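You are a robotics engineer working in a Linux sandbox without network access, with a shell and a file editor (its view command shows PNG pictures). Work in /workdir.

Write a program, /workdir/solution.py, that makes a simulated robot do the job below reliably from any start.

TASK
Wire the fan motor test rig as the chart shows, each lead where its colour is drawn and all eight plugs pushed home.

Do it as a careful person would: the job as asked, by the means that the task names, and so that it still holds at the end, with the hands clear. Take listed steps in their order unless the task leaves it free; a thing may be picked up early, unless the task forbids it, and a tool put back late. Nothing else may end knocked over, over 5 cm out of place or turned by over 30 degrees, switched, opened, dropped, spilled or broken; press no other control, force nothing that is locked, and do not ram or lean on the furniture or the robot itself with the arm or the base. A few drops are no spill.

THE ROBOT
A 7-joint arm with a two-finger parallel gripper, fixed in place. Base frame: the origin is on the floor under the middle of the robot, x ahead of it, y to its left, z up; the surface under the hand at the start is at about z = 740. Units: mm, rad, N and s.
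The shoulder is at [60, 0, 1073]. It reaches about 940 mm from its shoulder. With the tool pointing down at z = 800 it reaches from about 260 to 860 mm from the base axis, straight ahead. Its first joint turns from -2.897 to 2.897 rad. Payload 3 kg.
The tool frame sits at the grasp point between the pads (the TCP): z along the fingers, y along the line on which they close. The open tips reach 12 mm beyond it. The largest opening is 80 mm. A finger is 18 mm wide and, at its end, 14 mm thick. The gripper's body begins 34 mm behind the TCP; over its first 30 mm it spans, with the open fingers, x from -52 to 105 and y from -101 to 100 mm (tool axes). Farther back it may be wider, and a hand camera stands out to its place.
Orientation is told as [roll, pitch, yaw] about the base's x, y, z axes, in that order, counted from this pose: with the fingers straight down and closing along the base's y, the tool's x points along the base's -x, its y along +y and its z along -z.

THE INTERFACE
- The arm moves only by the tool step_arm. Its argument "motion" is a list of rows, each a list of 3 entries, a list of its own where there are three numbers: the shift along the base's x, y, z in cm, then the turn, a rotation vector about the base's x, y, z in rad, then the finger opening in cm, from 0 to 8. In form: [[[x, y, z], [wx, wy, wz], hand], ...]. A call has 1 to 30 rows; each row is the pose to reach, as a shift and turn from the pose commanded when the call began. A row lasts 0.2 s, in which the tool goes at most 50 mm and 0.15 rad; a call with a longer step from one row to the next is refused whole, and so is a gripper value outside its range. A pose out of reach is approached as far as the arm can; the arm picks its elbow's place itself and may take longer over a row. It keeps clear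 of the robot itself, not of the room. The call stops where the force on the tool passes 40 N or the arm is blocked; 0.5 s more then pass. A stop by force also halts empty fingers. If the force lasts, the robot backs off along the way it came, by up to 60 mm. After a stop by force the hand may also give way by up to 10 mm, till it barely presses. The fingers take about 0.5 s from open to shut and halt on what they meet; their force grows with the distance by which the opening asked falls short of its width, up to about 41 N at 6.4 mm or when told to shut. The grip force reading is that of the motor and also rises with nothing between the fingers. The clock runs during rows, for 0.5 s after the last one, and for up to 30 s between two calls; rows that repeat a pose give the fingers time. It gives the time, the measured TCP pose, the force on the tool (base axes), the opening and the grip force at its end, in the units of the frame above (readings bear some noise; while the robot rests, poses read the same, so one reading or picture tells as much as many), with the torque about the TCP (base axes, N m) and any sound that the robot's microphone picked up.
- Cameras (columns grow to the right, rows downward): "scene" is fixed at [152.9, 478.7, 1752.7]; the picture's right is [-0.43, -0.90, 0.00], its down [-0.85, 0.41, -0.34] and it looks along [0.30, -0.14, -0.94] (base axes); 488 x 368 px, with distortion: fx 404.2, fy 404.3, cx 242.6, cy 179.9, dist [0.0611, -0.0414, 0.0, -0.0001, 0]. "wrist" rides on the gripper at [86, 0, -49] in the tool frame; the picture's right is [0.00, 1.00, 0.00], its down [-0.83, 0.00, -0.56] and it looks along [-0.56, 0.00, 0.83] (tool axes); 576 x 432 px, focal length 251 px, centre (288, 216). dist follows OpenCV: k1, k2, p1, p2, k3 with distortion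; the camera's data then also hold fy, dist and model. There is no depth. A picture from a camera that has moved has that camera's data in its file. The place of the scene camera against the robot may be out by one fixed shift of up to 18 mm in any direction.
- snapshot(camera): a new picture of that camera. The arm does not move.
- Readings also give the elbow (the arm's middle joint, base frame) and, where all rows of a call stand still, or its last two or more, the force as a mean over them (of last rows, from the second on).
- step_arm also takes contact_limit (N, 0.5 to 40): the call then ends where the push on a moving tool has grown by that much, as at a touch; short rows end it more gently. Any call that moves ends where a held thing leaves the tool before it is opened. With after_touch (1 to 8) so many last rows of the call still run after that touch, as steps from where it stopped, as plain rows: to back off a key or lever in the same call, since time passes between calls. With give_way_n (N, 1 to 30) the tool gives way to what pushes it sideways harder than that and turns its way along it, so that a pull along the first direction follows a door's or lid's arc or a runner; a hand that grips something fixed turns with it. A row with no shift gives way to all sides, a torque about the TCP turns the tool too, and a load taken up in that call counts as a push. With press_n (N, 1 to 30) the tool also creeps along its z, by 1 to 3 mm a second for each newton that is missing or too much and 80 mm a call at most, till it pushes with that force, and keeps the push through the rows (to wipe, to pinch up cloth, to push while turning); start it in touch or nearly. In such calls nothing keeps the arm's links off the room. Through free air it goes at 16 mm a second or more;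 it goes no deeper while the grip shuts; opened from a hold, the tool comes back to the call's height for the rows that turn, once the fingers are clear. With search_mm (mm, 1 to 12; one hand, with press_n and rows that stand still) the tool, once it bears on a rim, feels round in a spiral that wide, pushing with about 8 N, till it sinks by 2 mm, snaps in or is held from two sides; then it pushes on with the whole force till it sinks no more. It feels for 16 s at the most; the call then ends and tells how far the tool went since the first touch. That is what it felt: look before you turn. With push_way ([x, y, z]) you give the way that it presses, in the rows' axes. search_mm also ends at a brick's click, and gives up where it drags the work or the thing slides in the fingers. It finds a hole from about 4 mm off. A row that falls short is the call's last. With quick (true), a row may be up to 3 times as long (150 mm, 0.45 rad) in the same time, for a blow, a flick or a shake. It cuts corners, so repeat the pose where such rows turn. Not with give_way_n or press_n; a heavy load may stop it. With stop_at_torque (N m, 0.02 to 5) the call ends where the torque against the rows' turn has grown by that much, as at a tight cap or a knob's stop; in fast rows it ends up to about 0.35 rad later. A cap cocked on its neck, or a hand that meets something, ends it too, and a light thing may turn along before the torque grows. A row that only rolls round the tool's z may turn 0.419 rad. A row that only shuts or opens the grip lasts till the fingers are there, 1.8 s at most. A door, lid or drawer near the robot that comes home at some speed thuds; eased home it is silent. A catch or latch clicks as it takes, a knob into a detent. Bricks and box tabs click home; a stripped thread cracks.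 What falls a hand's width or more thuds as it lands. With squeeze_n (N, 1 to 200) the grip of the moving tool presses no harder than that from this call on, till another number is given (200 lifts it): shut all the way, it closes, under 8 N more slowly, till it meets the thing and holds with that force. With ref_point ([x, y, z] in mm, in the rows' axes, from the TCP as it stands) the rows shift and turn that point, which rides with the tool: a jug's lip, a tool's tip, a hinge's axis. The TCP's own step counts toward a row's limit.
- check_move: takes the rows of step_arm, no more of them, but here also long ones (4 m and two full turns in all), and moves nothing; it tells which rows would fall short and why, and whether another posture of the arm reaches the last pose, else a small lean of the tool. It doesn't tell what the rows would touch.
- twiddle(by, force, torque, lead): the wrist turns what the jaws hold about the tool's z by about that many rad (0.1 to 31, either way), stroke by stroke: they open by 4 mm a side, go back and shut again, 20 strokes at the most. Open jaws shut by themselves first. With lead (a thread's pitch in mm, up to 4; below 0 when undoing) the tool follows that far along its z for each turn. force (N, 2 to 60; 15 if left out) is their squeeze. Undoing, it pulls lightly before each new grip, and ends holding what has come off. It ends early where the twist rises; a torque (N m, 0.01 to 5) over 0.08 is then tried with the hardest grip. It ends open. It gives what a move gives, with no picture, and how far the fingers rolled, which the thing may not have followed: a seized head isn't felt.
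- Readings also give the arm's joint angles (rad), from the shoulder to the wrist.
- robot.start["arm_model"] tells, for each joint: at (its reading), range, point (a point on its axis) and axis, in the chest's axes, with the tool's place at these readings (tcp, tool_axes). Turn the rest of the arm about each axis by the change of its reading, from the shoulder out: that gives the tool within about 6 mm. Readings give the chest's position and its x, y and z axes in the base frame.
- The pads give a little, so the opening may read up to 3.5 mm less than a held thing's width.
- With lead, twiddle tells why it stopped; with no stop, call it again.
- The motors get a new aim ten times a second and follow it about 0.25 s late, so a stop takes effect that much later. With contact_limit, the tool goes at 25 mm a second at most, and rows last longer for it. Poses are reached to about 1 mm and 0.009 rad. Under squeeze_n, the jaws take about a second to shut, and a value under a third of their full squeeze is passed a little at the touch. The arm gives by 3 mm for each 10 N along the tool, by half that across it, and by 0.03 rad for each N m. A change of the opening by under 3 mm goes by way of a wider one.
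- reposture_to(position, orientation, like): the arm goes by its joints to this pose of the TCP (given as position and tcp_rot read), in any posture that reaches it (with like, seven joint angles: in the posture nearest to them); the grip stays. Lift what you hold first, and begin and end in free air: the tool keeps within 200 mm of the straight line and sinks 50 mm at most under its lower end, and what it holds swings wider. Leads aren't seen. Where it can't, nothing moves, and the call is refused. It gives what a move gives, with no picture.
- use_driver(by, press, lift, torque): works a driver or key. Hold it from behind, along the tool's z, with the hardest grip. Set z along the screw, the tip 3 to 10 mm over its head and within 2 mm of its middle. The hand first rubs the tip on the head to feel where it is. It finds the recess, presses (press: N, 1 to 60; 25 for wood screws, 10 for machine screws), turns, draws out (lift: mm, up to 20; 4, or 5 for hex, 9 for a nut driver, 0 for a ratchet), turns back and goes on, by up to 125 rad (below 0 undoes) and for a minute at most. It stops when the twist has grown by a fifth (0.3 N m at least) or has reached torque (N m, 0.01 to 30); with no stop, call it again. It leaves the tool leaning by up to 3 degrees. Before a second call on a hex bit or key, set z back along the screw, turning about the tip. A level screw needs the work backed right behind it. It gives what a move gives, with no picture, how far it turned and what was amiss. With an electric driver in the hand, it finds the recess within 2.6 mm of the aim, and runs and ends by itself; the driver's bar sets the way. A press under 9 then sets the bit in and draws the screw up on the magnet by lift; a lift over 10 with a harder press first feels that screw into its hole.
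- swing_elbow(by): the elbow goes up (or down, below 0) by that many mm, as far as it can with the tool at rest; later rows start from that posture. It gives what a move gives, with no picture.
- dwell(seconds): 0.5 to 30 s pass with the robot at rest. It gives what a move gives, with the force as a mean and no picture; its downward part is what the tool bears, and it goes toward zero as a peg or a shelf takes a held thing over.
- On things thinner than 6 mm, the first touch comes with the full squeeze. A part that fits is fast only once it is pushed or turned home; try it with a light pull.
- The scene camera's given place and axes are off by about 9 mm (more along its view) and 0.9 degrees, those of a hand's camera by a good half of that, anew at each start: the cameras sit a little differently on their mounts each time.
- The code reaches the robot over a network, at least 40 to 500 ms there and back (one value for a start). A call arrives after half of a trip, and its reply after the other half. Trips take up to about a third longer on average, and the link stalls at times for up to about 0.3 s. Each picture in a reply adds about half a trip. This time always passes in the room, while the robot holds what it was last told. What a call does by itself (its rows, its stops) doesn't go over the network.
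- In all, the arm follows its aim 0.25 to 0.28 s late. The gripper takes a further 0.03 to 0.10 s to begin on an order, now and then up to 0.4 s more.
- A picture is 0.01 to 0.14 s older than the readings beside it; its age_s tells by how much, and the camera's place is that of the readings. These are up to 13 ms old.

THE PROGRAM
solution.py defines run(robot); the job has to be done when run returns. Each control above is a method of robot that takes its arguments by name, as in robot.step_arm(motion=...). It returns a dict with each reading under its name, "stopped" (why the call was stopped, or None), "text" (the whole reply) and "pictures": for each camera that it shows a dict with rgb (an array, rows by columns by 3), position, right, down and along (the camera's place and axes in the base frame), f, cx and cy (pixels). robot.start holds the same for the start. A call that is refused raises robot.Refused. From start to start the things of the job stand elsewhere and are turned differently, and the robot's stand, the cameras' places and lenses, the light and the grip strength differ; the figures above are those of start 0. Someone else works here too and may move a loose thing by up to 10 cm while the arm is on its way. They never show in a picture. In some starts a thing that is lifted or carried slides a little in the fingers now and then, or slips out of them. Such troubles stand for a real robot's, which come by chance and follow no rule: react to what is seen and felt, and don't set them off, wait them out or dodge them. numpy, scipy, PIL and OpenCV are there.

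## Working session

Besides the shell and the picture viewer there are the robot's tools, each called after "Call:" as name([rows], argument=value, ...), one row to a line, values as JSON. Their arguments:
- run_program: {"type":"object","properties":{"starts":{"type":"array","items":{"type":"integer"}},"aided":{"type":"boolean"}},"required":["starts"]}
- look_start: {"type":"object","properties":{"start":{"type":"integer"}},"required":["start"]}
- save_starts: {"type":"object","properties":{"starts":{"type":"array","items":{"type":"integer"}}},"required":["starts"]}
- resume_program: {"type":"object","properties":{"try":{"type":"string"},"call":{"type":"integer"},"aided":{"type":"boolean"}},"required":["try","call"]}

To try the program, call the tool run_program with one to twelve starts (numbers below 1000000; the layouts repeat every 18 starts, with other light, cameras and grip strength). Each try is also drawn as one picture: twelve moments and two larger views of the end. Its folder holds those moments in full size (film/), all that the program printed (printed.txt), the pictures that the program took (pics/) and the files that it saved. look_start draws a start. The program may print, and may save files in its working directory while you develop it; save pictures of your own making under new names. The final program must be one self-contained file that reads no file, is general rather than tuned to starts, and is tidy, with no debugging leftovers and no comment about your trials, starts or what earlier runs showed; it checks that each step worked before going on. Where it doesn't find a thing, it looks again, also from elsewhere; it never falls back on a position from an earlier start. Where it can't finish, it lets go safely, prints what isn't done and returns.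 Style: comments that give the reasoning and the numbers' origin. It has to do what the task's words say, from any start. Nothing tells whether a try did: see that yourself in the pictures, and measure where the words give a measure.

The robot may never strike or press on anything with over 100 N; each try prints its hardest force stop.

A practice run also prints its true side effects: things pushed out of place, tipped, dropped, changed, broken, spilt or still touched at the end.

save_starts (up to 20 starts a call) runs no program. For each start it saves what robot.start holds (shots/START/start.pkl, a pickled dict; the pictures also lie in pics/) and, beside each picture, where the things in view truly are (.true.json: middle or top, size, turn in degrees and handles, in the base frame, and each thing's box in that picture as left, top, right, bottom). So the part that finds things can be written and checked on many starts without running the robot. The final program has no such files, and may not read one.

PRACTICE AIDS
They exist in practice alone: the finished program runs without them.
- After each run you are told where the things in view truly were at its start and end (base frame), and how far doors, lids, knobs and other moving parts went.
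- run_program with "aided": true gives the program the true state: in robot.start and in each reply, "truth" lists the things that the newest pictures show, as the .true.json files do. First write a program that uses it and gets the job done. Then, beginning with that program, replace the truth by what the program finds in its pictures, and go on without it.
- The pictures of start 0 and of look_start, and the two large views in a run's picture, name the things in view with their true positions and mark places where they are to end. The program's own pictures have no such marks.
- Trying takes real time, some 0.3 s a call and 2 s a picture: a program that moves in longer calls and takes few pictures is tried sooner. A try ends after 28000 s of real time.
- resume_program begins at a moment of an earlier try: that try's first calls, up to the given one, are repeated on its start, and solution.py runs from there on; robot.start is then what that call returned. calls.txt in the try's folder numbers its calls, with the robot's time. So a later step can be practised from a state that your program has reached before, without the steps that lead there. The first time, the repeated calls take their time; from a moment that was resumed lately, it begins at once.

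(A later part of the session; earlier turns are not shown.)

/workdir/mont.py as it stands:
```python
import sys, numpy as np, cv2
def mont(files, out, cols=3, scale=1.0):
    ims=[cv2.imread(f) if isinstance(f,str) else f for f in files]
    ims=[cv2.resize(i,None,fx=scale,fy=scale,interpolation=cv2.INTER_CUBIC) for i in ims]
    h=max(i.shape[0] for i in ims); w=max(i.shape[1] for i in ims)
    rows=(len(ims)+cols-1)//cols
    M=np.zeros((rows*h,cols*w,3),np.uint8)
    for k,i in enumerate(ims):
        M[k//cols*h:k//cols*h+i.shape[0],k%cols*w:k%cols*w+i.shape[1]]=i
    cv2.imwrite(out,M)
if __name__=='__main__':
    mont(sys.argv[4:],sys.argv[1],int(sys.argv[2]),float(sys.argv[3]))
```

```bash
cd /workdir && cat src/e_cable.py src/f_arm.py src/g_room.py dev.py exp2.py
```

```text
class Cable:
    """The middle line of one lead's carved points, as beads joined in a tree."""

    def __init__(self, points, plugs):
        for plug in plugs:
            points = points[~plug.holds(points, 3.0)]
        self.beads, self.ways, self.girth = np.zeros((0, 3)), np.zeros((0, 3)), np.zeros(0)
        if len(points) < 20:
            return
        tree = cKDTree(points)
        seeds = points[np.unique(np.floor(points / 4.0), axis=0, return_index=True)[1]]
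        rows = []
        for seed in seeds:
            for _ in range(2):
                near = points[tree.query_ball_point(seed, 9.0)]
                spread, axes = np.linalg.eigh(np.cov(near.T, bias=True))
                way, offset = axes[:, 2], near.mean(0) - seed
                seed = seed + offset - way * (offset @ way)
            if len(near) >= 6 and spread[2] > 6:
                rows.append([*seed, *way, np.sqrt(max(spread[0] + spread[1], 0))])
        if not rows:
            return
        rows = np.array(rows)
        rows = rows[np.unique(np.floor(rows[:, :3] / 4.0), axis=0, return_index=True)[1]]
        # Specks that are shorter than a plug are noise.
        _, part = csgraph.connected_components(self.links(rows[:, :3], 8.0))
        long = [k for k in np.unique(part) if np.linalg.norm(np.ptp(rows[part == k, :3], axis=0)) > 20]
        rows = rows[np.isin(part, long)]
        self.beads, self.ways, self.girth = rows[:, :3], rows[:, 3:6], rows[:, 6]

    @staticmethod
    def links(beads, reach):
        tree = cKDTree(beads)
        return tree.sparse_distance_matrix(tree, reach).tocsr()

    def along(self, point):
        """The distance from a point to each bead, following the cable and bridging gaps."""
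        beads = np.vstack([self.beads, point])
        bridges = csgraph.minimum_spanning_tree(np.linalg.norm(beads[:, None] - beads, axis=-1))
        graph = self.links(beads, 9.0).maximum(bridges)
        return csgraph.dijkstra(graph, directed=False, indices=len(beads) - 1)[:-1]
# From the arm's model: the shoulder, the wrist's distance behind the TCP, the sixth
# joint's distance from the tool's axis, and how far that joint gets from the shoulder.
SHOULDER = np.array([60.0, 0.0, 1073.0])
WRIST_BACK, WRIST_ASIDE, REACH = 207.0, 88.0, 719.0
# The last joint's range is centred this far to the left of the way the arm points.
MID_HEADING, HEADING_RANGE = np.pi / 4, 2.86


class Arm:
    """Moves the tool and takes pictures; all poses are in the rig's frame."""

    def __init__(self, robot):
        self.robot, self.reply = robot, robot.start
        self.opening, self.mount = 80.0, np.zeros(6)
        self.use(Rig(0, 0, 0, 0))

    def use(self, rig):
        self.rig, self.bias = rig, np.zeros(3)
        self.shoulder = (SHOULDER - rig.t) @ rig.R
        self.p, self.R = self.measured()

    def measured(self):
        R = Rotation.from_euler("xyz", self.reply["tcp_rot"]).as_matrix() @ TOOL_DOWN
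        return (np.array(self.reply["position"]) - self.rig.t) @ self.rig.R + self.bias, self.rig.R.T @ R

    def angles(self, p, R):
        """Heading and tilt vector of poses; the heading is the one that the wrist can take."""
        lean = np.cross(-UP, R[..., 2])
        tilt = unit(lean) * np.arctan2(np.linalg.norm(lean, axis=-1), -R[..., 2, 2])[..., None]
        side = Rotation.from_rotvec(-tilt).apply(np.array(R[..., 1]))
        out = p - self.shoulder
        middle = np.arctan2(out[..., 1], out[..., 0]) + MID_HEADING
        off = (np.arctan2(-side[..., 0], side[..., 1]) - middle + np.pi) % (2 * np.pi) - np.pi
        return middle + off, tilt, off

    def strain(self, p, R):
        """0 for poses that are well within reach, over 1 for those beyond it."""
        to_wrist = p - WRIST_BACK * R[..., 2] - self.shoulder
        along = (to_wrist * R[..., 2]).sum(-1)
        across = np.sqrt(np.maximum((to_wrist ** 2).sum(-1) - along ** 2, 0))
        stretch = (np.hypot(along, across - WRIST_ASIDE) - REACH + 45) / 40
        twist = (np.abs(self.angles(p, R)[2]) - HEADING_RANGE + 0.7) / 0.55
        return np.maximum(np.maximum(stretch, twist), 0)

    def steps(self, poses, length, angle, start=None):
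        """Poses along straight lines through the given ones, at most so far apart."""
        out, (p0, R0) = [], start or (self.p, self.R)
        for p1, R1 in poses:
            (h0, t0, _), (h1, t1, _) = self.angles(p0, R0), self.angles(p1, R1)
            swing = np.hypot(h1 - h0, 1.1 * np.linalg.norm(t1 - t0)) * (1 + 0.15 * np.linalg.norm(t1 - t0))
            count = max(1, int(np.ceil(max(np.linalg.norm(p1 - p0) / length, swing / angle))))
            out += [(p0 + s * (p1 - p0), turn(t0 + s * (t1 - t0)) @ tool_axes(h0 + s * (h1 - h0)))
                    for s in np.arange(1, count + 1) / count]
            p0, R0 = p1, R1
        return out

    def rows(self, poses):
        return [[(self.rig.R @ (p - self.p) / 10).tolist(), (self.rig.R @ turn_of(R @ self.R.T)).tolist(),
                 self.opening / 10] for p, R in poses]

    def can(self, poses):
        """Whether the arm, from where it is, gets through all these poses."""
        return "would fall short" not in self.robot.check_move(motion=self.rows(self.steps(poses, 400, 0.9)[:30]))

    def go(self, *poses, step=45.0, rest=0, **options):
        """Move through the poses, by step mm a row at most. False if the move ended early."""
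        todo = self.steps(poses or [(self.p, self.R)], step, 0.14)
        todo += todo[-1:] * rest
        while todo:
            # 20 rows turn by less than half a turn, so that their vectors are unambiguous.
            count = 20 if np.linalg.norm(turn_of(todo[:20][-1][1] @ self.R.T)) > 1.0 else 30
            part, todo = todo[:count], todo[count:]
            self.reply = self.robot.step_arm(motion=self.rows(part), **options)
            p, R = self.measured()
            if (self.reply["stopped"] or np.linalg.norm(p - part[-1][0]) > 9
                    or np.linalg.norm(turn_of(R @ part[-1][1].T)) > 0.07):
                self.p, self.R = p, R
                return False
            self.p, self.R = part[-1]
        return True

    def shift(self, by, **options):
        return self.go((self.p + by, self.R), **options)

    def grip(self, opening):
        """Set the fingers' opening and give the width that they come to."""
        self.opening = opening
        self.go(rest=3)
        return self.width

    @property
    def width(self):
        return self.reply["grip_width"]

    def press(self, force, search=None):
        """Push straight down with this force, feeling round for a hole if asked."""
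        options = {"search_mm": search} if search else {}
        self.reply = self.robot.step_arm(motion=self.rows([(self.p, self.R)] * 10), press_n=force,
                                         push_way=[0, 0, -1], **options)
        self.p, self.R = self.measured()

    def picture(self):
        """A placed view from the hand; it also corrects where the tool is taken to be."""
        view = View(self.robot.snapshot(camera="wrist")["pictures"]["wrist"]).place(self.mount, self.rig)
        self.bias = self.bias + view.tool_p - self.measured()[0]
        self.p, self.R = view.tool_p, view.tool_R
        return view

    def unwind(self, p):
        """Come to p, pointing down, with the elbow up and the wrist in mid range."""
        target = self.rig.to_base(p)
        bearing = float(np.arctan2(target[1] - SHOULDER[1], target[0] - SHOULDER[0]))
        try:
            self.reply = self.robot.reposture_to(position=target.tolist(), orientation=[0.0, 0.0, bearing],
                                                 like=[bearing, 0.2, 0.0, 2.2, 0.0, 0.75, 0.8])
        except self.robot.Refused:
            return False
        self.p, self.R = self.measured()
        return True
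def lattice(*axes):
    return np.stack(np.meshgrid(*axes, indexing="ij"), -1).reshape(-1, len(axes))


def finger_points(opening):
    """Points on both fingers, in the tool's frame."""
    xs = np.linspace(-9, 9, 5)
    one = np.vstack([lattice(xs, np.linspace(0, 14, 4), [12, 5, -2, -9]), lattice(xs[::2], [10, 20], [-19]),
                     lattice(xs[::2], [12, 25], [-28])]) + [0, opening / 2, 0]
    return np.vstack([one, one * [1, -1, 1]])


def body_points():
    """Points on the gripper's body, its camera and the wrist, in the tool's frame.

    The spans are the task's; the corners were found by touching the table at a slant."""
    ys, ring = np.linspace(-101, 101, 21), np.linspace(0, 2 * np.pi, 24, endpoint=False)
    section = [(x, -34) for x in np.linspace(-32, 32, 7)]
    section += [(-43, -40), (-53, -46), (-53, -65), (-53, -90), (32, -50), (32, -70), (32, -90)]
    camera = [(70, -48), (80, -42), (93, -46), (100, -52), (105, -59), (98, -72), (70, -75), (50, -90)]
    return np.array([(x, y, z) for x, z in section for y in ys]
                    + [(x, y, z) for x, z in camera for y in (-15, -5, 5, 15)]
                    + [(60 * np.cos(a), 60 * np.sin(a), z) for a in ring for z in (-110, -140, -180, -230, -290)])


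BODY = body_points()
PLUG_POINTS = np.vstack([lattice(np.linspace(-17, 17, 18), np.linspace(-7, 7, 8), [-7, 7]),
                         lattice(np.linspace(-17, 17, 18), [-7, 7], np.linspace(-7, 7, 8)),
                         lattice([-17, 17], np.linspace(-7, 7, 8), np.linspace(-7, 7, 8)),
                         lattice(np.linspace(17, 35, 10), [-1, 1], [-1, 1]),
                         lattice([SLEEVE_X - 2, SLEEVE_X + 2], np.linspace(7, 16, 6), [-2, 2])])


def posed(points, p, R):
    """Points of the tool's frame, at one pose or at many."""
    return points @ np.swapaxes(R, -1, -2) + p[..., None, :]


class Relief:
    """A map of how high things stand. The hand comes down and goes up straight, so it
    is free wherever all its points are above this map."""

    LOW, SIZE = np.array([-440.0, -600.0]), (420, 620)

    def __init__(self, points=np.zeros((0, 3)), floor=None):
        self.map = np.zeros(self.SIZE, "f4") if floor is None else floor.map.copy()
        np.maximum.at(self.map, self.cells(points), points[:, 2])
        self.wide = cv2.dilate(self.map, np.ones((7, 7), "u1"))
        self.near = cv2.dilate(self.map, cv2.getStructuringElement(cv2.MORPH_CROSS, (3, 3)))

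    def cells(self, points):
        index = np.clip(np.round((points[..., :2] - self.LOW) / CELL), 0, np.array(self.SIZE) - 1).astype(int)
        return index[..., 0], index[..., 1]

    def above(self, points, wide=False):
        """How far points are above it, allowing 2 mm to the sides, or 6 if wide."""
        return points[..., 2] - (self.wide if wide else self.near)[self.cells(points)]

    def brushed(self, points):
        """The share of the points that are in or under something."""
        cells = self.cells(points)
        return (ramp(self.map[cells] - points[..., 2], -1.5, 1.5) * (self.map[cells] > 0)).mean(-1)

    def clearance(self, p, R, opening):
        """The room under the fingers and under the rest of the hand."""
        return (self.above(posed(finger_points(opening), p, R)).min(-1),
                self.above(posed(BODY, p, R), wide=True).min(-1))


def fixed_relief():
    """The rig, with a berth round what may not be touched: switch, motor, chart and wall."""
    points = lattice(*(low + CELL * np.arange(n) for low, n in zip(Relief.LOW, Relief.SIZE)), [0.0])
    x, y = points[:, 0], points[:, 1]
    points[:, 2] = np.max([ground(points),
                           85 * (np.hypot(x - 70, y - 233) < 22),
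                           100 * (np.hypot(x - 69, y + 76) < 34), 125 * (np.hypot(x - 69, y + 76) < 14),
                           # The chart leans back from just behind the boxes, wherever it stands.
                           np.clip(2.5 * (x - 100), 0, 330) * (np.abs(y) < 340),
                           1000 * ((y < TABLE_Y[0] + 2) | (x > TABLE_X[1] - 5))], 0)
    return Relief(points)


FIXED = fixed_relief()


class Scene:
    """What has been seen of the leads."""

    def __init__(self):
        self.clouds = {colour: np.zeros((0, 3)) for colour in COLOURS}
        self.loose, self.seated = [], {}

    def update(self, views, low, high):
        """Replace what is known between two corners with what these views show there."""
        def within(points, rim=0):
            return ((points[..., :2] >= np.add(low[:2], rim)) & (points[..., :2] < np.add(high[:2], -rim))).all(-1)

        for colour, points in carve(views, low, high).items():
            self.clouds[colour] = np.vstack([self.clouds[colour][~within(self.clouds[colour])], points])
            for plug in self.seated.values():
                points = points[~plug.holds(points, 8.0)]
            # A plug that the border cuts is better known from before.
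            found = [plug for plug in find_plugs(colour, points, views) if within(plug.centre, 12)]
            found += [plug for plug in self.plugs(colour) if not within(plug.centre, 12)
                      and not any(np.linalg.norm(plug.centre - other.centre) < 15 for other in found)]
            left = 2 - sum(plug.colour == colour for plug in self.seated.values())
            self.loose = [plug for plug in self.loose if plug.colour != colour] + found[:left]

    def plugs(self, colour):
        return [plug for plug in self.loose if plug.colour == colour]

    def firm(self, but=None):
        """The relief of the rig and of the plugs that have been made out well."""
        plugs = [plug for plug in [*self.loose, *self.seated.values()] if plug is not but and plug.quality > 0.45]
        return Relief(np.vstack([np.zeros((0, 3))] + [plug.at(*PLUG_POINTS.T) for plug in plugs]), FIXED)

    def soft(self, colours=COLOURS):
        """The relief of the cables, without the excess that carving leaves round plugs."""
        points = np.vstack([self.clouds[colour] for colour in colours])
        for plug in [*self.loose, *self.seated.values()]:
            if plug.quality > 0.45:
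                points = points[~plug.holds(points, 3.0) & ~plug.holds(points - 7 * UP, 1.0)]
        return Relief(points)
import glob,pickle,json,time,sys,os
for _f in sorted(glob.glob('/workdir/src/[a-y]_*.py')): exec(compile(open(_f).read(),_f,'exec'))
from mont import mont
np.set_printoptions(precision=2,suppress=True,linewidth=200)
def load(l):
    d=pickle.load(open(f'/workdir/cache/{l}.pkl','rb')); rig=Rig(*d['rig'])
    V=[View(p).place(d['mount'],rig) for p in d['pics']]
    for v,t in zip(V,d['tags']): v.tag=t
    return V,rig,d
BGR=dict(red=(40,40,255),yellow=(0,210,230),blue=(255,110,30),black=(0,0,0))
def plan_img(cloud,s=1.0):
    im=np.full((int(460*s),int(950*s),3),235,'u1')
    f=lambda p:np.stack([(475-p[...,1])*s,(155-p[...,0])*s],-1)
    for n,b in SOLIDS.items():
        a=f(np.array(b).T).astype(int); cv2.rectangle(im,tuple(a[0]),tuple(a[1]),(150,190,150),1)
    for y in SOCKET_Y: cv2.circle(im,tuple(f(np.array([0,y])).astype(int)),3,(150,190,150),1)
    A=[(p,c) for c,P in cloud.items() for p in P]; A.sort(key=lambda x:x[0][2])
    for p,c in A:
        q=f(p).astype(int); k=min(p[2]/130,.7); col=tuple(float(x) for x in np.array(BGR[c])*(1-k)+k*np.array((255,255,255) if c!='black' else (255,0,255)))
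        cv2.rectangle(im,tuple(q-int(s*.9)),tuple(q+int(s*.9)),col,-1)
    return im,f
def run(robot):
    a=A(robot)
    sc,rig=max((spot_rig(View(robot.start['pictures'][c])) for c in('scene','wrist')),key=lambda x:x[0])
    st={'h':np.degrees(-rig.pose[3])}
    def look(cam,heading,pitch,roll=0,tag=''):
        R=rig.R@tool_axes(*np.radians([heading,pitch,roll]))
        if abs(heading-st['h'])>120:
            a.go(rig.to_base([-230,50,260]),rig.R@tool_axes(np.radians((heading+st['h'])/2)))
        st['h']=heading
        a.go(rig.to_base(cam)-R@CAM,R); return a.snap(tag=tag)
    v=look([-250,0,380],0,10,tag='over')
    sc,rig=match_rig(v,rig.t,60,rig.pose[3]+np.radians(np.arange(-6,6.1,.5)),2.0)

    a.log[-1]['rig']=rig.pose
    look([-220,-60,340],0,-20,tag='chart')
    look([-250,-300,250],-15,10,tag='B')
    for y in (-150,0,150,300): look([-240,y,250],0,10,tag='B')
    look([-190,380,250],0,0,tag='B')
    for y in (360,210,70,-70,-200,-320): look([-45,y,240],165+y/12,22,tag='A')
    look([-130,-330,220],100,22,tag='c')
    look([-130,-100,200],90,0,tag='c')
    look([-130,100,200],-70,0,tag='c')
    if START:
        r=robot.check_move(motion=[[[0,0,-5],[0,0,0],8],[[50,50,0],[0,0,0],8],[[0,0,0],[0,0,-2.0],8]]); print(r)
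        r=robot.check_move(motion=[[[0,0,-5],[0,0,0],8],[[0,0,0],[0,0,2.0],8],[[0,0,0],[0,0,4.0],8]]); print(r)
        p=rig.to_base([-250,50,280]); 
        r=robot.reposture_to(position=list(p),orientation=[0,0,rig.pose[3]],like=[np.arctan2(p[1],p[0]-60),0,0,2.2,0,1,0]); print(r)
    a.save()
START=0
```

```bash
cd /workdir && cat exp1.py t11.py t12.py mont.py; ls runs | tail -30; ls runs/008_start15; cat runs/008_start15/calls.txt | cut -c1-200 | head -60; ls v | head -80
```

```text
import pickle,time
class A:
    def __init__(s,robot):
        s.robot=robot; s.r=robot.start; s.g=8; s.log=[]; s.cp=s.p; s.cR=s.R
    @property
    def p(s): return np.array(s.r['position'],float)
    @property
    def R(s): return Rotation.from_euler('xyz',s.r['tcp_rot']).as_matrix()@TOOL_DOWN
    def go(s,p=None,R=None,g=None,v=40,w=0.12,hold=0,**kw):
        p=s.cp if p is None else np.array(p,float); R=s.cR if R is None else R
        if g is not None: s.g=g
        while True:
            d=p-s.cp; rv=turn_of(R@s.cR.T)
            n=max(1,int(np.ceil(max(np.linalg.norm(d)/v,np.linalg.norm(rv)/w))))
            m=min(n,30-hold)
            rows=[[list(d*(i+1)/n/10),list(rv*(i+1)/n),s.g] for i in range(m)]
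            rows+=[rows[-1]]*hold
            s.r=s.robot.step_arm(motion=rows,**kw)
            s.cp=s.cp+d*m/n; s.cR=turn(rv*m/n)@s.cR
            if s.r['stopped'] or np.linalg.norm(s.cp-s.p)>6:
                print('STOP',s.r['stopped'],s.cp-s.p); s.cp=s.p; s.cR=s.R; return s.r
            if m==n: return s.r
    def snap(s,cam='wrist',tag=''):
        r=s.robot.snapshot(camera=cam)
        s.log.append(dict(cam=cam,tag=tag,pic=r['pictures'][cam],p=s.p,R=s.R,cp=s.cp,cR=s.cR,truth=r.get('truth'),r={k:v for k,v in r.items() if k!='pictures'}))
        return View(r['pictures'][cam])
    def save(s): pickle.dump(s.log,open('log.pkl','wb'))
CAM=np.array([86.,0,-49])
from dev import *
import multiprocessing as mp
cv2.setNumThreads(1)
def one(l):
    V,rig,d=load(l); V=V[2:14]; out=[]
    t=time.time(); [read_colours(v,80) for v in V]; t1=time.time()
    C=carve(V,(-300,-470,2),(150,470,100)); t2=time.time()
    P={c:find_plugs(c,C[c],V) for c in COLOURS}; t3=time.time()
    im,f=plan_img(C)
    for c in COLOURS:
        T=[((np.array(o['centre'])-[*rig.t[:2],740])@rig.R,o['tilt']) for o in d['T'] if o['name'].startswith(c)]
        used=set(); s=''
        for p in P[c]:
            b=p.at(9,4.5,0); k=int(np.argmin([np.linalg.norm(b-x) for x,_ in T])); e=np.linalg.norm(b-T[k][0]); tilt=np.degrees(np.arccos(-p.axis[2]))
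            if e<20 and k not in used: used.add(k); s+=' [%d,%d t%d q%.2f s%.1f e%.1f dt%d]'%(*T[k][0][:2],T[k][1],p.quality,p.sure,e,tilt-T[k][1])
            else: s+=' FALSE(%d,%d,%d q%.2f)'%(*p.centre,p.quality)
            if p.quality>.3:
                cv2.line(im,tuple(f(p.at(-17,0,0)).astype(int)),tuple(f(p.tip).astype(int)),(0,160,0),2); cv2.line(im,tuple(f(p.at(6,0,0)).astype(int)),tuple(f(p.at(6,16,0)).astype(int)),(0,160,0),2)
        for k in range(len(T)):
            if k not in used: s+=' MISS(%d,%d t%d)'%(*T[k][0][:2],T[k][1])
        out.append(f'{l} {c[:3]}'+s)
    cv2.putText(im,str(l),(10,25),0,.8,(0,0,0))
    pickle.dump((C,[(p.colour,p.centre,p.R,p.quality,p.sure) for c in P for p in P[c]]),open(f'cache/cloud{l}.pkl','wb'))
    return '\n'.join(out),im,(t1-t,t2-t1,t3-t2)
if __name__=='__main__':
    ls=list(map(int,sys.argv[1].split(','))) if sys.argv[1]!='all' else range(18)
    with mp.Pool(2) as pool: R=pool.map(one,ls)
    for r in R: print(r[0])
    print(np.mean([r[2] for r in R],0))
    for k in range(0,len(R),6): mont([r[1] for r in R[k:k+6]],f'v/m{k//6 or ""}.png',2,1)
from dev import *
ims=[]
for l in range(18):
    C,PP=pickle.load(open(f'cache/cloud{l}.pkl','rb')); P=[Plug(*p[:4]) for p in PP]
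    im,f=plan_img({}); s=str(l)
    for c in COLOURS:
        ps=[p for p in P if p.colour==c]; cb=Cable(C[c],ps)
        for b,g in zip(cb.beads,cb.girth): cv2.circle(im,tuple(f(b).astype(int)),2 if g<3 else 1,BGR[c],-1)
        for p in ps:
            cv2.line(im,tuple(f(p.at(-17,0,0)).astype(int)),tuple(f(p.at(17,0,0)).astype(int)),BGR[c],9);cv2.line(im,tuple(f(p.at(-17,0,0)).astype(int)),tuple(f(p.tip).astype(int)),(0,160,0),2); cv2.line(im,tuple(f(p.at(6,0,0)).astype(int)),tuple(f(p.at(6,16,0)).astype(int)),(0,160,0),2)
        if len(ps)==2:
            d=cb.along(ps[0].at(6,16,0)); e=np.linalg.norm(cb.beads-ps[1].at(6,16,0),axis=1); s+=' %s %d g%.1f'%(c[:3],d[e.argmin()]+e.min(),np.median(cb.girth))
    print(s); cv2.putText(im,str(l),(10,25),0,.8,(0,0,0)); ims.append(im[20:])
mont(ims[:9],'v/m.png',3,.7); mont(ims[9:],'v/m2.png',3,.7); mont(['v/m.png','v/m2.png'],'v/m.png',1,1)
import sys, numpy as np, cv2
def mont(files, out, cols=3, scale=1.0):
    ims=[cv2.imread(f) if isinstance(f,str) else f for f in files]
    ims=[cv2.resize(i,None,fx=scale,fy=scale,interpolation=cv2.INTER_CUBIC) for i in ims]
    h=max(i.shape[0] for i in ims); w=max(i.shape[1] for i in ims)
    rows=(len(ims)+cols-1)//cols
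    M=np.zeros((rows*h,cols*w,3),np.uint8)
    for k,i in enumerate(ims):
        M[k//cols*h:k//cols*h+i.shape[0],k%cols*w:k%cols*w+i.shape[1]]=i
    cv2.imwrite(out,M)
if __name__=='__main__':
    mont(sys.argv[4:],sys.argv[1],int(sys.argv[2]),float(sys.argv[3]))
002_start0
004_start36
005_start10
005_start15
006_start15
007_start15
008_start15
009_start24
009_start32
010_start54
010_start55
010_start56
010_start57
010_start58
010_start59
010_start61
010_start62
011_start63
011_start64
011_start65
011_start66
011_start67
011_start69
011_start70
011_start71
calls.txt
film
film.png
log.pkl
pics
printed.txt
solution.py
1 3.7 s step_arm
2 5.0 s step_arm
3 5.1 s snapshot
4 7.0 s step_arm
5 8.8 s step_arm
6 8.9 s snapshot
7 10.3 s step_arm
8 10.4 s snapshot
9 10.6 s snapshot
10 12.9 s step_arm
11 15.1 s step_arm
12 15.2 s snapshot
13 17.0 s step_arm
14 18.8 s step_arm
15 18.9 s snapshot
16 19.1 s snapshot
17 21.1 s step_arm
18 21.2 s snapshot
19 23.5 s step_arm
20 23.6 s snapshot
21 25.4 s step_arm
22 25.5 s snapshot
23 27.8 s step_arm
24 27.9 s snapshot
25 28.1 s snapshot
26 32.9 s step_arm
27 33.0 s snapshot
28 33.1 s snapshot
29 35.8 s step_arm
30 35.9 s snapshot
31 36.0 s snapshot
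32 37.5 s step_arm
33 37.6 s snapshot
34 43.5 s step_arm
35 43.5 s snapshot
36 43.7 s snapshot
37 45.4 s step_arm
38 45.5 s snapshot
39 47.3 s step_arm
40 47.4 s snapshot
41 47.6 s snapshot
42 49.8 s step_arm
43 49.9 s snapshot
a.png
b.png
c.png
m.png
m1.png
m2.png
```

```bash
cd /workdir && export OMP_NUM_THREADS=1 && time python t11.py 0,1,2 2>&1 | tail -40
```

```text
0 red [-39,382 t90 q0.84 s2.0 e2.6 dt-1] [-52,201 t91 q0.76 s1.9 e1.1 dt0]
0 yel [-71,347 t90 q0.76 s1.4 e0.9 dt0] [-51,129 t90 q0.71 s1.8 e1.5 dt1]
0 blu [-52,-250 t90 q0.83 s1.7 e1.6 dt0] [-41,-390 t90 q0.76 s1.3 e1.9 dt-2]
0 bla [-34,0 t14 q0.42 s1.3 e5.9 dt5] MISS(-42,-96 t90)
1 red [-187,254 t90 q0.68 s2.2 e1.4 dt-2] [-229,268 t90 q0.66 s0.4 e19.1 dt0]
1 yel [-2,305 t90 q0.71 s1.3 e2.4 dt-9] [-89,45 t0 q0.65 s2.7 e2.2 dt1]
1 blu [-37,-388 t90 q0.77 s1.1 e3.3 dt0] [-19,-321 t90 q0.72 s1.7 e2.1 dt-4]
1 bla [-46,-157 t90 q0.37 s1.2 e13.4 dt-45] MISS(-47,0 t75)
2 red [-58,216 t9 q0.73 s2.4 e0.6 dt0] [-16,167 t0 q0.59 s2.0 e4.9 dt4]
2 yel [-88,114 t0 q0.69 s2.3 e2.0 dt0] [-46,-205 t90 q0.59 s1.0 e6.2 dt1]
2 blu [-58,-373 t90 q0.82 s2.0 e3.0 dt-1] [-45,-423 t70 q0.76 s0.8 e3.9 dt0]
2 bla [-54,-330 t90 q0.55 s1.5 e4.4 dt10] MISS(-32,-151 t91)
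[1.48 3.59 2.08]
real	0m15.449s
user	0m22.580s
sys	0m0.644s
```

```bash
cd /workdir && export OMP_NUM_THREADS=1 && time python t11.py all 2>&1 | tail -80; python t12.py; python t7.py 2>&1 | tail -5
```

```text
0 red [-39,382 t90 q0.84 s2.0 e2.6 dt-1] [-52,201 t91 q0.76 s1.9 e1.1 dt0]
0 yel [-71,347 t90 q0.76 s1.4 e0.9 dt0] [-51,129 t90 q0.71 s1.8 e1.5 dt1]
0 blu [-52,-250 t90 q0.83 s1.7 e1.6 dt0] [-41,-390 t90 q0.76 s1.3 e1.9 dt-2]
0 bla [-34,0 t14 q0.42 s1.3 e5.9 dt5] MISS(-42,-96 t90)
1 red [-187,254 t90 q0.68 s2.2 e1.4 dt-2] [-229,268 t90 q0.66 s0.4 e19.1 dt0]
1 yel [-2,305 t90 q0.71 s1.3 e2.4 dt-9] [-89,45 t0 q0.65 s2.7 e2.2 dt1]
1 blu [-37,-388 t90 q0.77 s1.1 e3.3 dt0] [-19,-321 t90 q0.72 s1.7 e2.1 dt-4]
1 bla [-46,-157 t90 q0.37 s1.2 e13.4 dt-45] MISS(-47,0 t75)
2 red [-58,216 t9 q0.73 s2.4 e0.6 dt0] [-16,167 t0 q0.59 s2.0 e4.9 dt4]
2 yel [-88,114 t0 q0.69 s2.3 e2.0 dt0] [-46,-205 t90 q0.59 s1.0 e6.2 dt1]
2 blu [-58,-373 t90 q0.82 s2.0 e3.0 dt-1] [-45,-423 t70 q0.76 s0.8 e3.9 dt0]
2 bla [-54,-330 t90 q0.55 s1.5 e4.4 dt10] MISS(-32,-151 t91)
3 red [-119,345 t90 q0.74 s1.9 e2.4 dt2] [-44,92 t90 q0.63 s1.2 e1.7 dt0]
3 yel [-50,14 t24 q0.58 s1.7 e3.0 dt3] [-55,-17 t16 q0.53 s1.7 e1.8 dt-1]
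3 blu [-90,-384 t90 q0.78 s1.0 e2.4 dt0] [-54,-376 t90 q0.68 s0.9 e2.9 dt-1]
3 bla [-139,-326 t104 q0.48 s1.2 e2.5 dt1] MISS(-52,-81 t90)
4 red [-53,252 t26 q0.64 s2.2 e1.8 dt1] [-46,7 t89 q0.61 s1.4 e1.9 dt0]
4 yel [2,353 t90 q0.77 s1.9 e2.9 dt-3] [-53,191 t90 q0.56 s1.3 e4.8 dt6]
4 blu [-132,-315 t90 q0.75 s1.6 e2.4 dt3] [-49,70 t90 q0.51 s0.6 e10.2 dt-11]
4 bla [-74,-330 t90 q0.49 s1.7 e1.9 dt-1] MISS(-48,-90 t6)
5 red [-67,415 t90 q0.74 s1.3 e2.0 dt1] [-101,392 t90 q0.65 s1.3 e1.9 dt-5]
5 yel [-24,-11 t9 q0.71 s2.5 e3.1 dt1] [-10,312 t90 q0.60 s1.2 e2.2 dt-2]
5 blu [-50,-226 t87 q0.63 s1.3 e1.5 dt3] [-4,-153 t90 q0.60 s1.7 e1.5 dt5]
5 bla [-30,-410 t90 q0.66 s1.3 e2.3 dt5] [-65,-367 t90 q0.62 s1.8 e3.4 dt-2]
6 red [-47,90 t1 q0.72 s2.6 e1.8 dt1] [-47,248 t90 q0.68 s1.3 e1.8 dt-1]
6 yel [-46,-33 t5 q0.76 s2.3 e1.9 dt1] [-21,164 t3 q0.70 s2.4 e4.0 dt0]
6 blu [-51,-342 t90 q0.76 s2.2 e1.7 dt4] [-70,-247 t0 q0.71 s2.7 e2.7 dt2]
6 bla [-90,-45 t0 q0.48 s2.5 e2.0 dt5] [-54,-139 t15 q0.38 s1.4 e1.8 dt0]
7 red [-49,327 t90 q0.73 s1.6 e2.0 dt-5] [-47,188 t90 q0.58 s1.4 e1.6 dt0]
7 yel [-46,18 t7 q0.77 s2.2 e1.6 dt0] [-150,332 t90 q0.68 s2.0 e1.6 dt5]
7 blu [-104,-349 t90 q0.71 s2.2 e2.2 dt7] [-89,-275 t0 q0.60 s2.6 e1.9 dt2]
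7 bla FALSE(-58,-268,17 q0.39) MISS(-45,-86 t90) MISS(-47,-277 t90)
8 red [89,315 t90 q0.87 s0.0 e6.0 dt-9] [28,312 t90 q0.64 s1.7 e2.4 dt0]
8 yel [-60,-82 t0 q0.70 s2.5 e1.4 dt3] [12,-145 t7 q0.66 s1.8 e3.8 dt6]
8 blu [-54,-355 t90 q0.81 s2.1 e1.5 dt0] [-67,-235 t3 q0.72 s2.2 e1.5 dt1]
8 bla [-52,-204 t91 q0.34 s1.3 e14.1 dt-48] FALSE(-59,-268,25 q0.32) MISS(-50,-281 t90)
9 red [36,326 t90 q0.80 s2.2 e2.0 dt2] [-3,357 t90 q0.61 s1.3 e1.5 dt-5]
9 yel [-54,158 t12 q0.68 s1.9 e2.1 dt1] [-47,35 t90 q0.68 s1.9 e2.3 dt6]
9 blu [-60,-264 t0 q0.68 s2.8 e1.7 dt0] MISS(-53,-44 t84)
9 bla [-65,-131 t2 q0.41 s1.4 e7.0 dt9] MISS(-49,126 t86)
10 red [-93,119 t84 q0.53 s1.1 e1.8 dt1] [-44,-9 t90 q0.49 s0.5 e1.6 dt-7]
10 yel [-50,-228 t90 q0.75 s1.1 e5.1 dt6] [-53,46 t4 q0.65 s1.9 e2.5 dt0]
10 blu [-133,-349 t90 q0.67 s2.2 e3.1 dt0] [-47,-40 t7 q0.57 s2.1 e2.7 dt0]
10 bla [-87,-116 t0 q0.49 s1.0 e7.4 dt3] [-58,-161 t1 q0.37 s0.5 e10.2 dt3]
11 red [-79,352 t90 q0.71 s1.4 e2.1 dt0] [-66,278 t2 q0.54 s2.3 e1.5 dt1]
11 yel [-5,370 t90 q0.80 s1.4 e3.1 dt0] [-48,91 t90 q0.67 s1.6 e1.7 dt-1]
11 blu [-107,-356 t90 q0.70 s1.4 e1.4 dt-4] [-2,-158 t8 q0.64 s1.8 e2.6 dt0]
11 bla MISS(-48,36 t90) MISS(-51,-275 t3)
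12 red [108,381 t90 q0.76 s1.4 e7.5 dt15] [58,373 t90 q0.74 s1.1 e9.9 dt14]
12 yel [-47,-64 t90 q0.59 s1.4 e4.1 dt2] [-28,173 t20 q0.55 s2.1 e4.4 dt3]
12 blu [-97,-349 t90 q0.69 s0.1 e16.7 dt0] [-46,-267 t90 q0.64 s1.7 e2.5 dt1]
12 bla [-63,-102 t2 q0.38 s0.9 e8.4 dt10] MISS(-15,-5 t10)
13 red [-39,185 t4 q0.75 s2.4 e1.7 dt2] [11,318 t90 q0.64 s2.2 e1.1 dt0]
13 yel [-44,118 t88 q0.68 s1.4 e2.1 dt-2] [-88,44 t0 q0.66 s2.5 e1.1 dt1]
13 blu [-97,-352 t90 q0.78 s1.7 e2.7 dt6] [-49,-159 t90 q0.62 s0.8 e1.4 dt-1]
13 bla [-41,-16 t91 q0.38 s0.2 e18.1 dt-8] MISS(-12,-144 t7)
14 red [-107,340 t90 q0.66 s1.2 e2.4 dt8] [-48,192 t67 q0.62 s2.1 e1.7 dt-7]
14 yel [-58,160 t1 q0.69 s2.3 e1.8 dt0] [-56,-20 t5 q0.68 s2.7 e2.4 dt1]
14 blu FALSE(-58,-176,7 q0.73) [-47,-133 t90 q0.58 s1.4 e2.3 dt0]
14 bla [-114,-365 t90 q0.60 s1.4 e1.9 dt0] [-87,-115 t0 q0.55 s2.7 e2.5 dt3]
15 red [-3,309 t90 q0.72 s2.0 e2.3 dt-2] [-49,-35 t90 q0.69 s1.1 e2.5 dt1]
15 yel [-57,48 t15 q0.74 s2.3 e1.7 dt1] [-127,369 t90 q0.72 s1.5 e2.6 dt0]
15 blu [-216,-378 t90 q0.74 s1.3 e2.0 dt-2] [-133,-356 t90 q0.67 s2.2 e2.1 dt-2]
15 bla [-119,-52 t90 q0.58 s2.0 e1.8 dt0] [-152,-11 t90 q0.55 s1.2 e3.1 dt0]
16 red [-192,360 t78 q0.71 s2.0 e1.0 dt-1] [-142,322 t90 q0.70 s1.8 e2.0 dt2]
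16 yel [-46,-27 t90 q0.72 s1.4 e2.9 dt0] [-51,339 t90 q0.67 s2.2 e2.0 dt5]
16 blu [-58,-167 t7 q0.63 s2.3 e2.2 dt0] [-43,-94 t99 q0.60 s1.6 e1.2 dt2]
16 bla [-183,-59 t65 q0.58 s1.6 e1.7 dt-3] [-158,-87 t90 q0.57 s1.6 e2.1 dt0]
17 red [-15,339 t90 q0.75 s0.9 e2.2 dt4] [-43,-21 t90 q0.55 s1.5 e1.9 dt2]
17 yel [-43,13 t6 q0.60 s2.1 e4.3 dt5] MISS(-54,171 t91)
17 blu [-38,-313 t68 q0.75 s1.6 e2.1 dt1] [-24,-148 t90 q0.68 s1.4 e2.1 dt2]
17 bla MISS(-45,-78 t90) MISS(-49,-219 t28)
[1.41 3.66 2.24]
0 red 426 g1.9 yel 426 g2.4 blu 190 g3.2
1 red 64 g2.6 yel 429 g2.3 blu 117 g3.4
2 red 75 g2.4 yel 427 g2.5 blu 417 g2.4
3 red 428 g1.9 yel 36 g4.2 blu 78 g2.9
4 red 431 g2.3 yel 188 g3.9 blu 451 g2.4
5 red 70 g1.9 yel 428 g3.3 blu 423 g1.9 bla 70 g3.4
6 red 184 g3.3 yel 431 g2.2 blu 154 g2.0 bla 430 g1.6
7 red 436 g3.3 yel 433 g2.2 blu 177 g2.0
8 red 67 g3.5 yel 426 g3.4 blu 239 g2.3 bla 304 g2.0
9 red 433 g1.8 yel 424 g2.5
10 red 170 g2.5 yel 326 g3.3 blu 431 g2.0 bla 95 g1.6
11 red 436 g1.6 yel 430 g2.1 blu 439 g2.9
12 red 398 g3.2 yel 419 g3.6 blu 439 g2.8
13 red 433 g1.9 yel 429 g1.9 blu 427 g2.3
14 red 422 g2.0 yel 426 g2.0 blu 416 g3.2 bla 396 g2.8
15 red 432 g3.2 yel 434 g2.4 blu 119 g2.9 bla 81 g1.9
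16 red 224 g2.2 yel 425 g3.0 blu 421 g2.4 bla 91 g1.9
17 red 417 g2.8 blu 416 g2.6
Traceback (most recent call last):
  File "/workdir/t7.py", line 15, in <module>
    if (px>10).all() and px[0]<560 and px[1]<400 and su[px[1],px[0]]>=0 and h[px[1],px[0]]<c[2]:
                                                                            ~^^^^^^^^^^^^^
IndexError: index 304 is out of bounds for axis 0 with size 3
real	1m10.624s
user	2m15.699s
sys	0m1.663s
```

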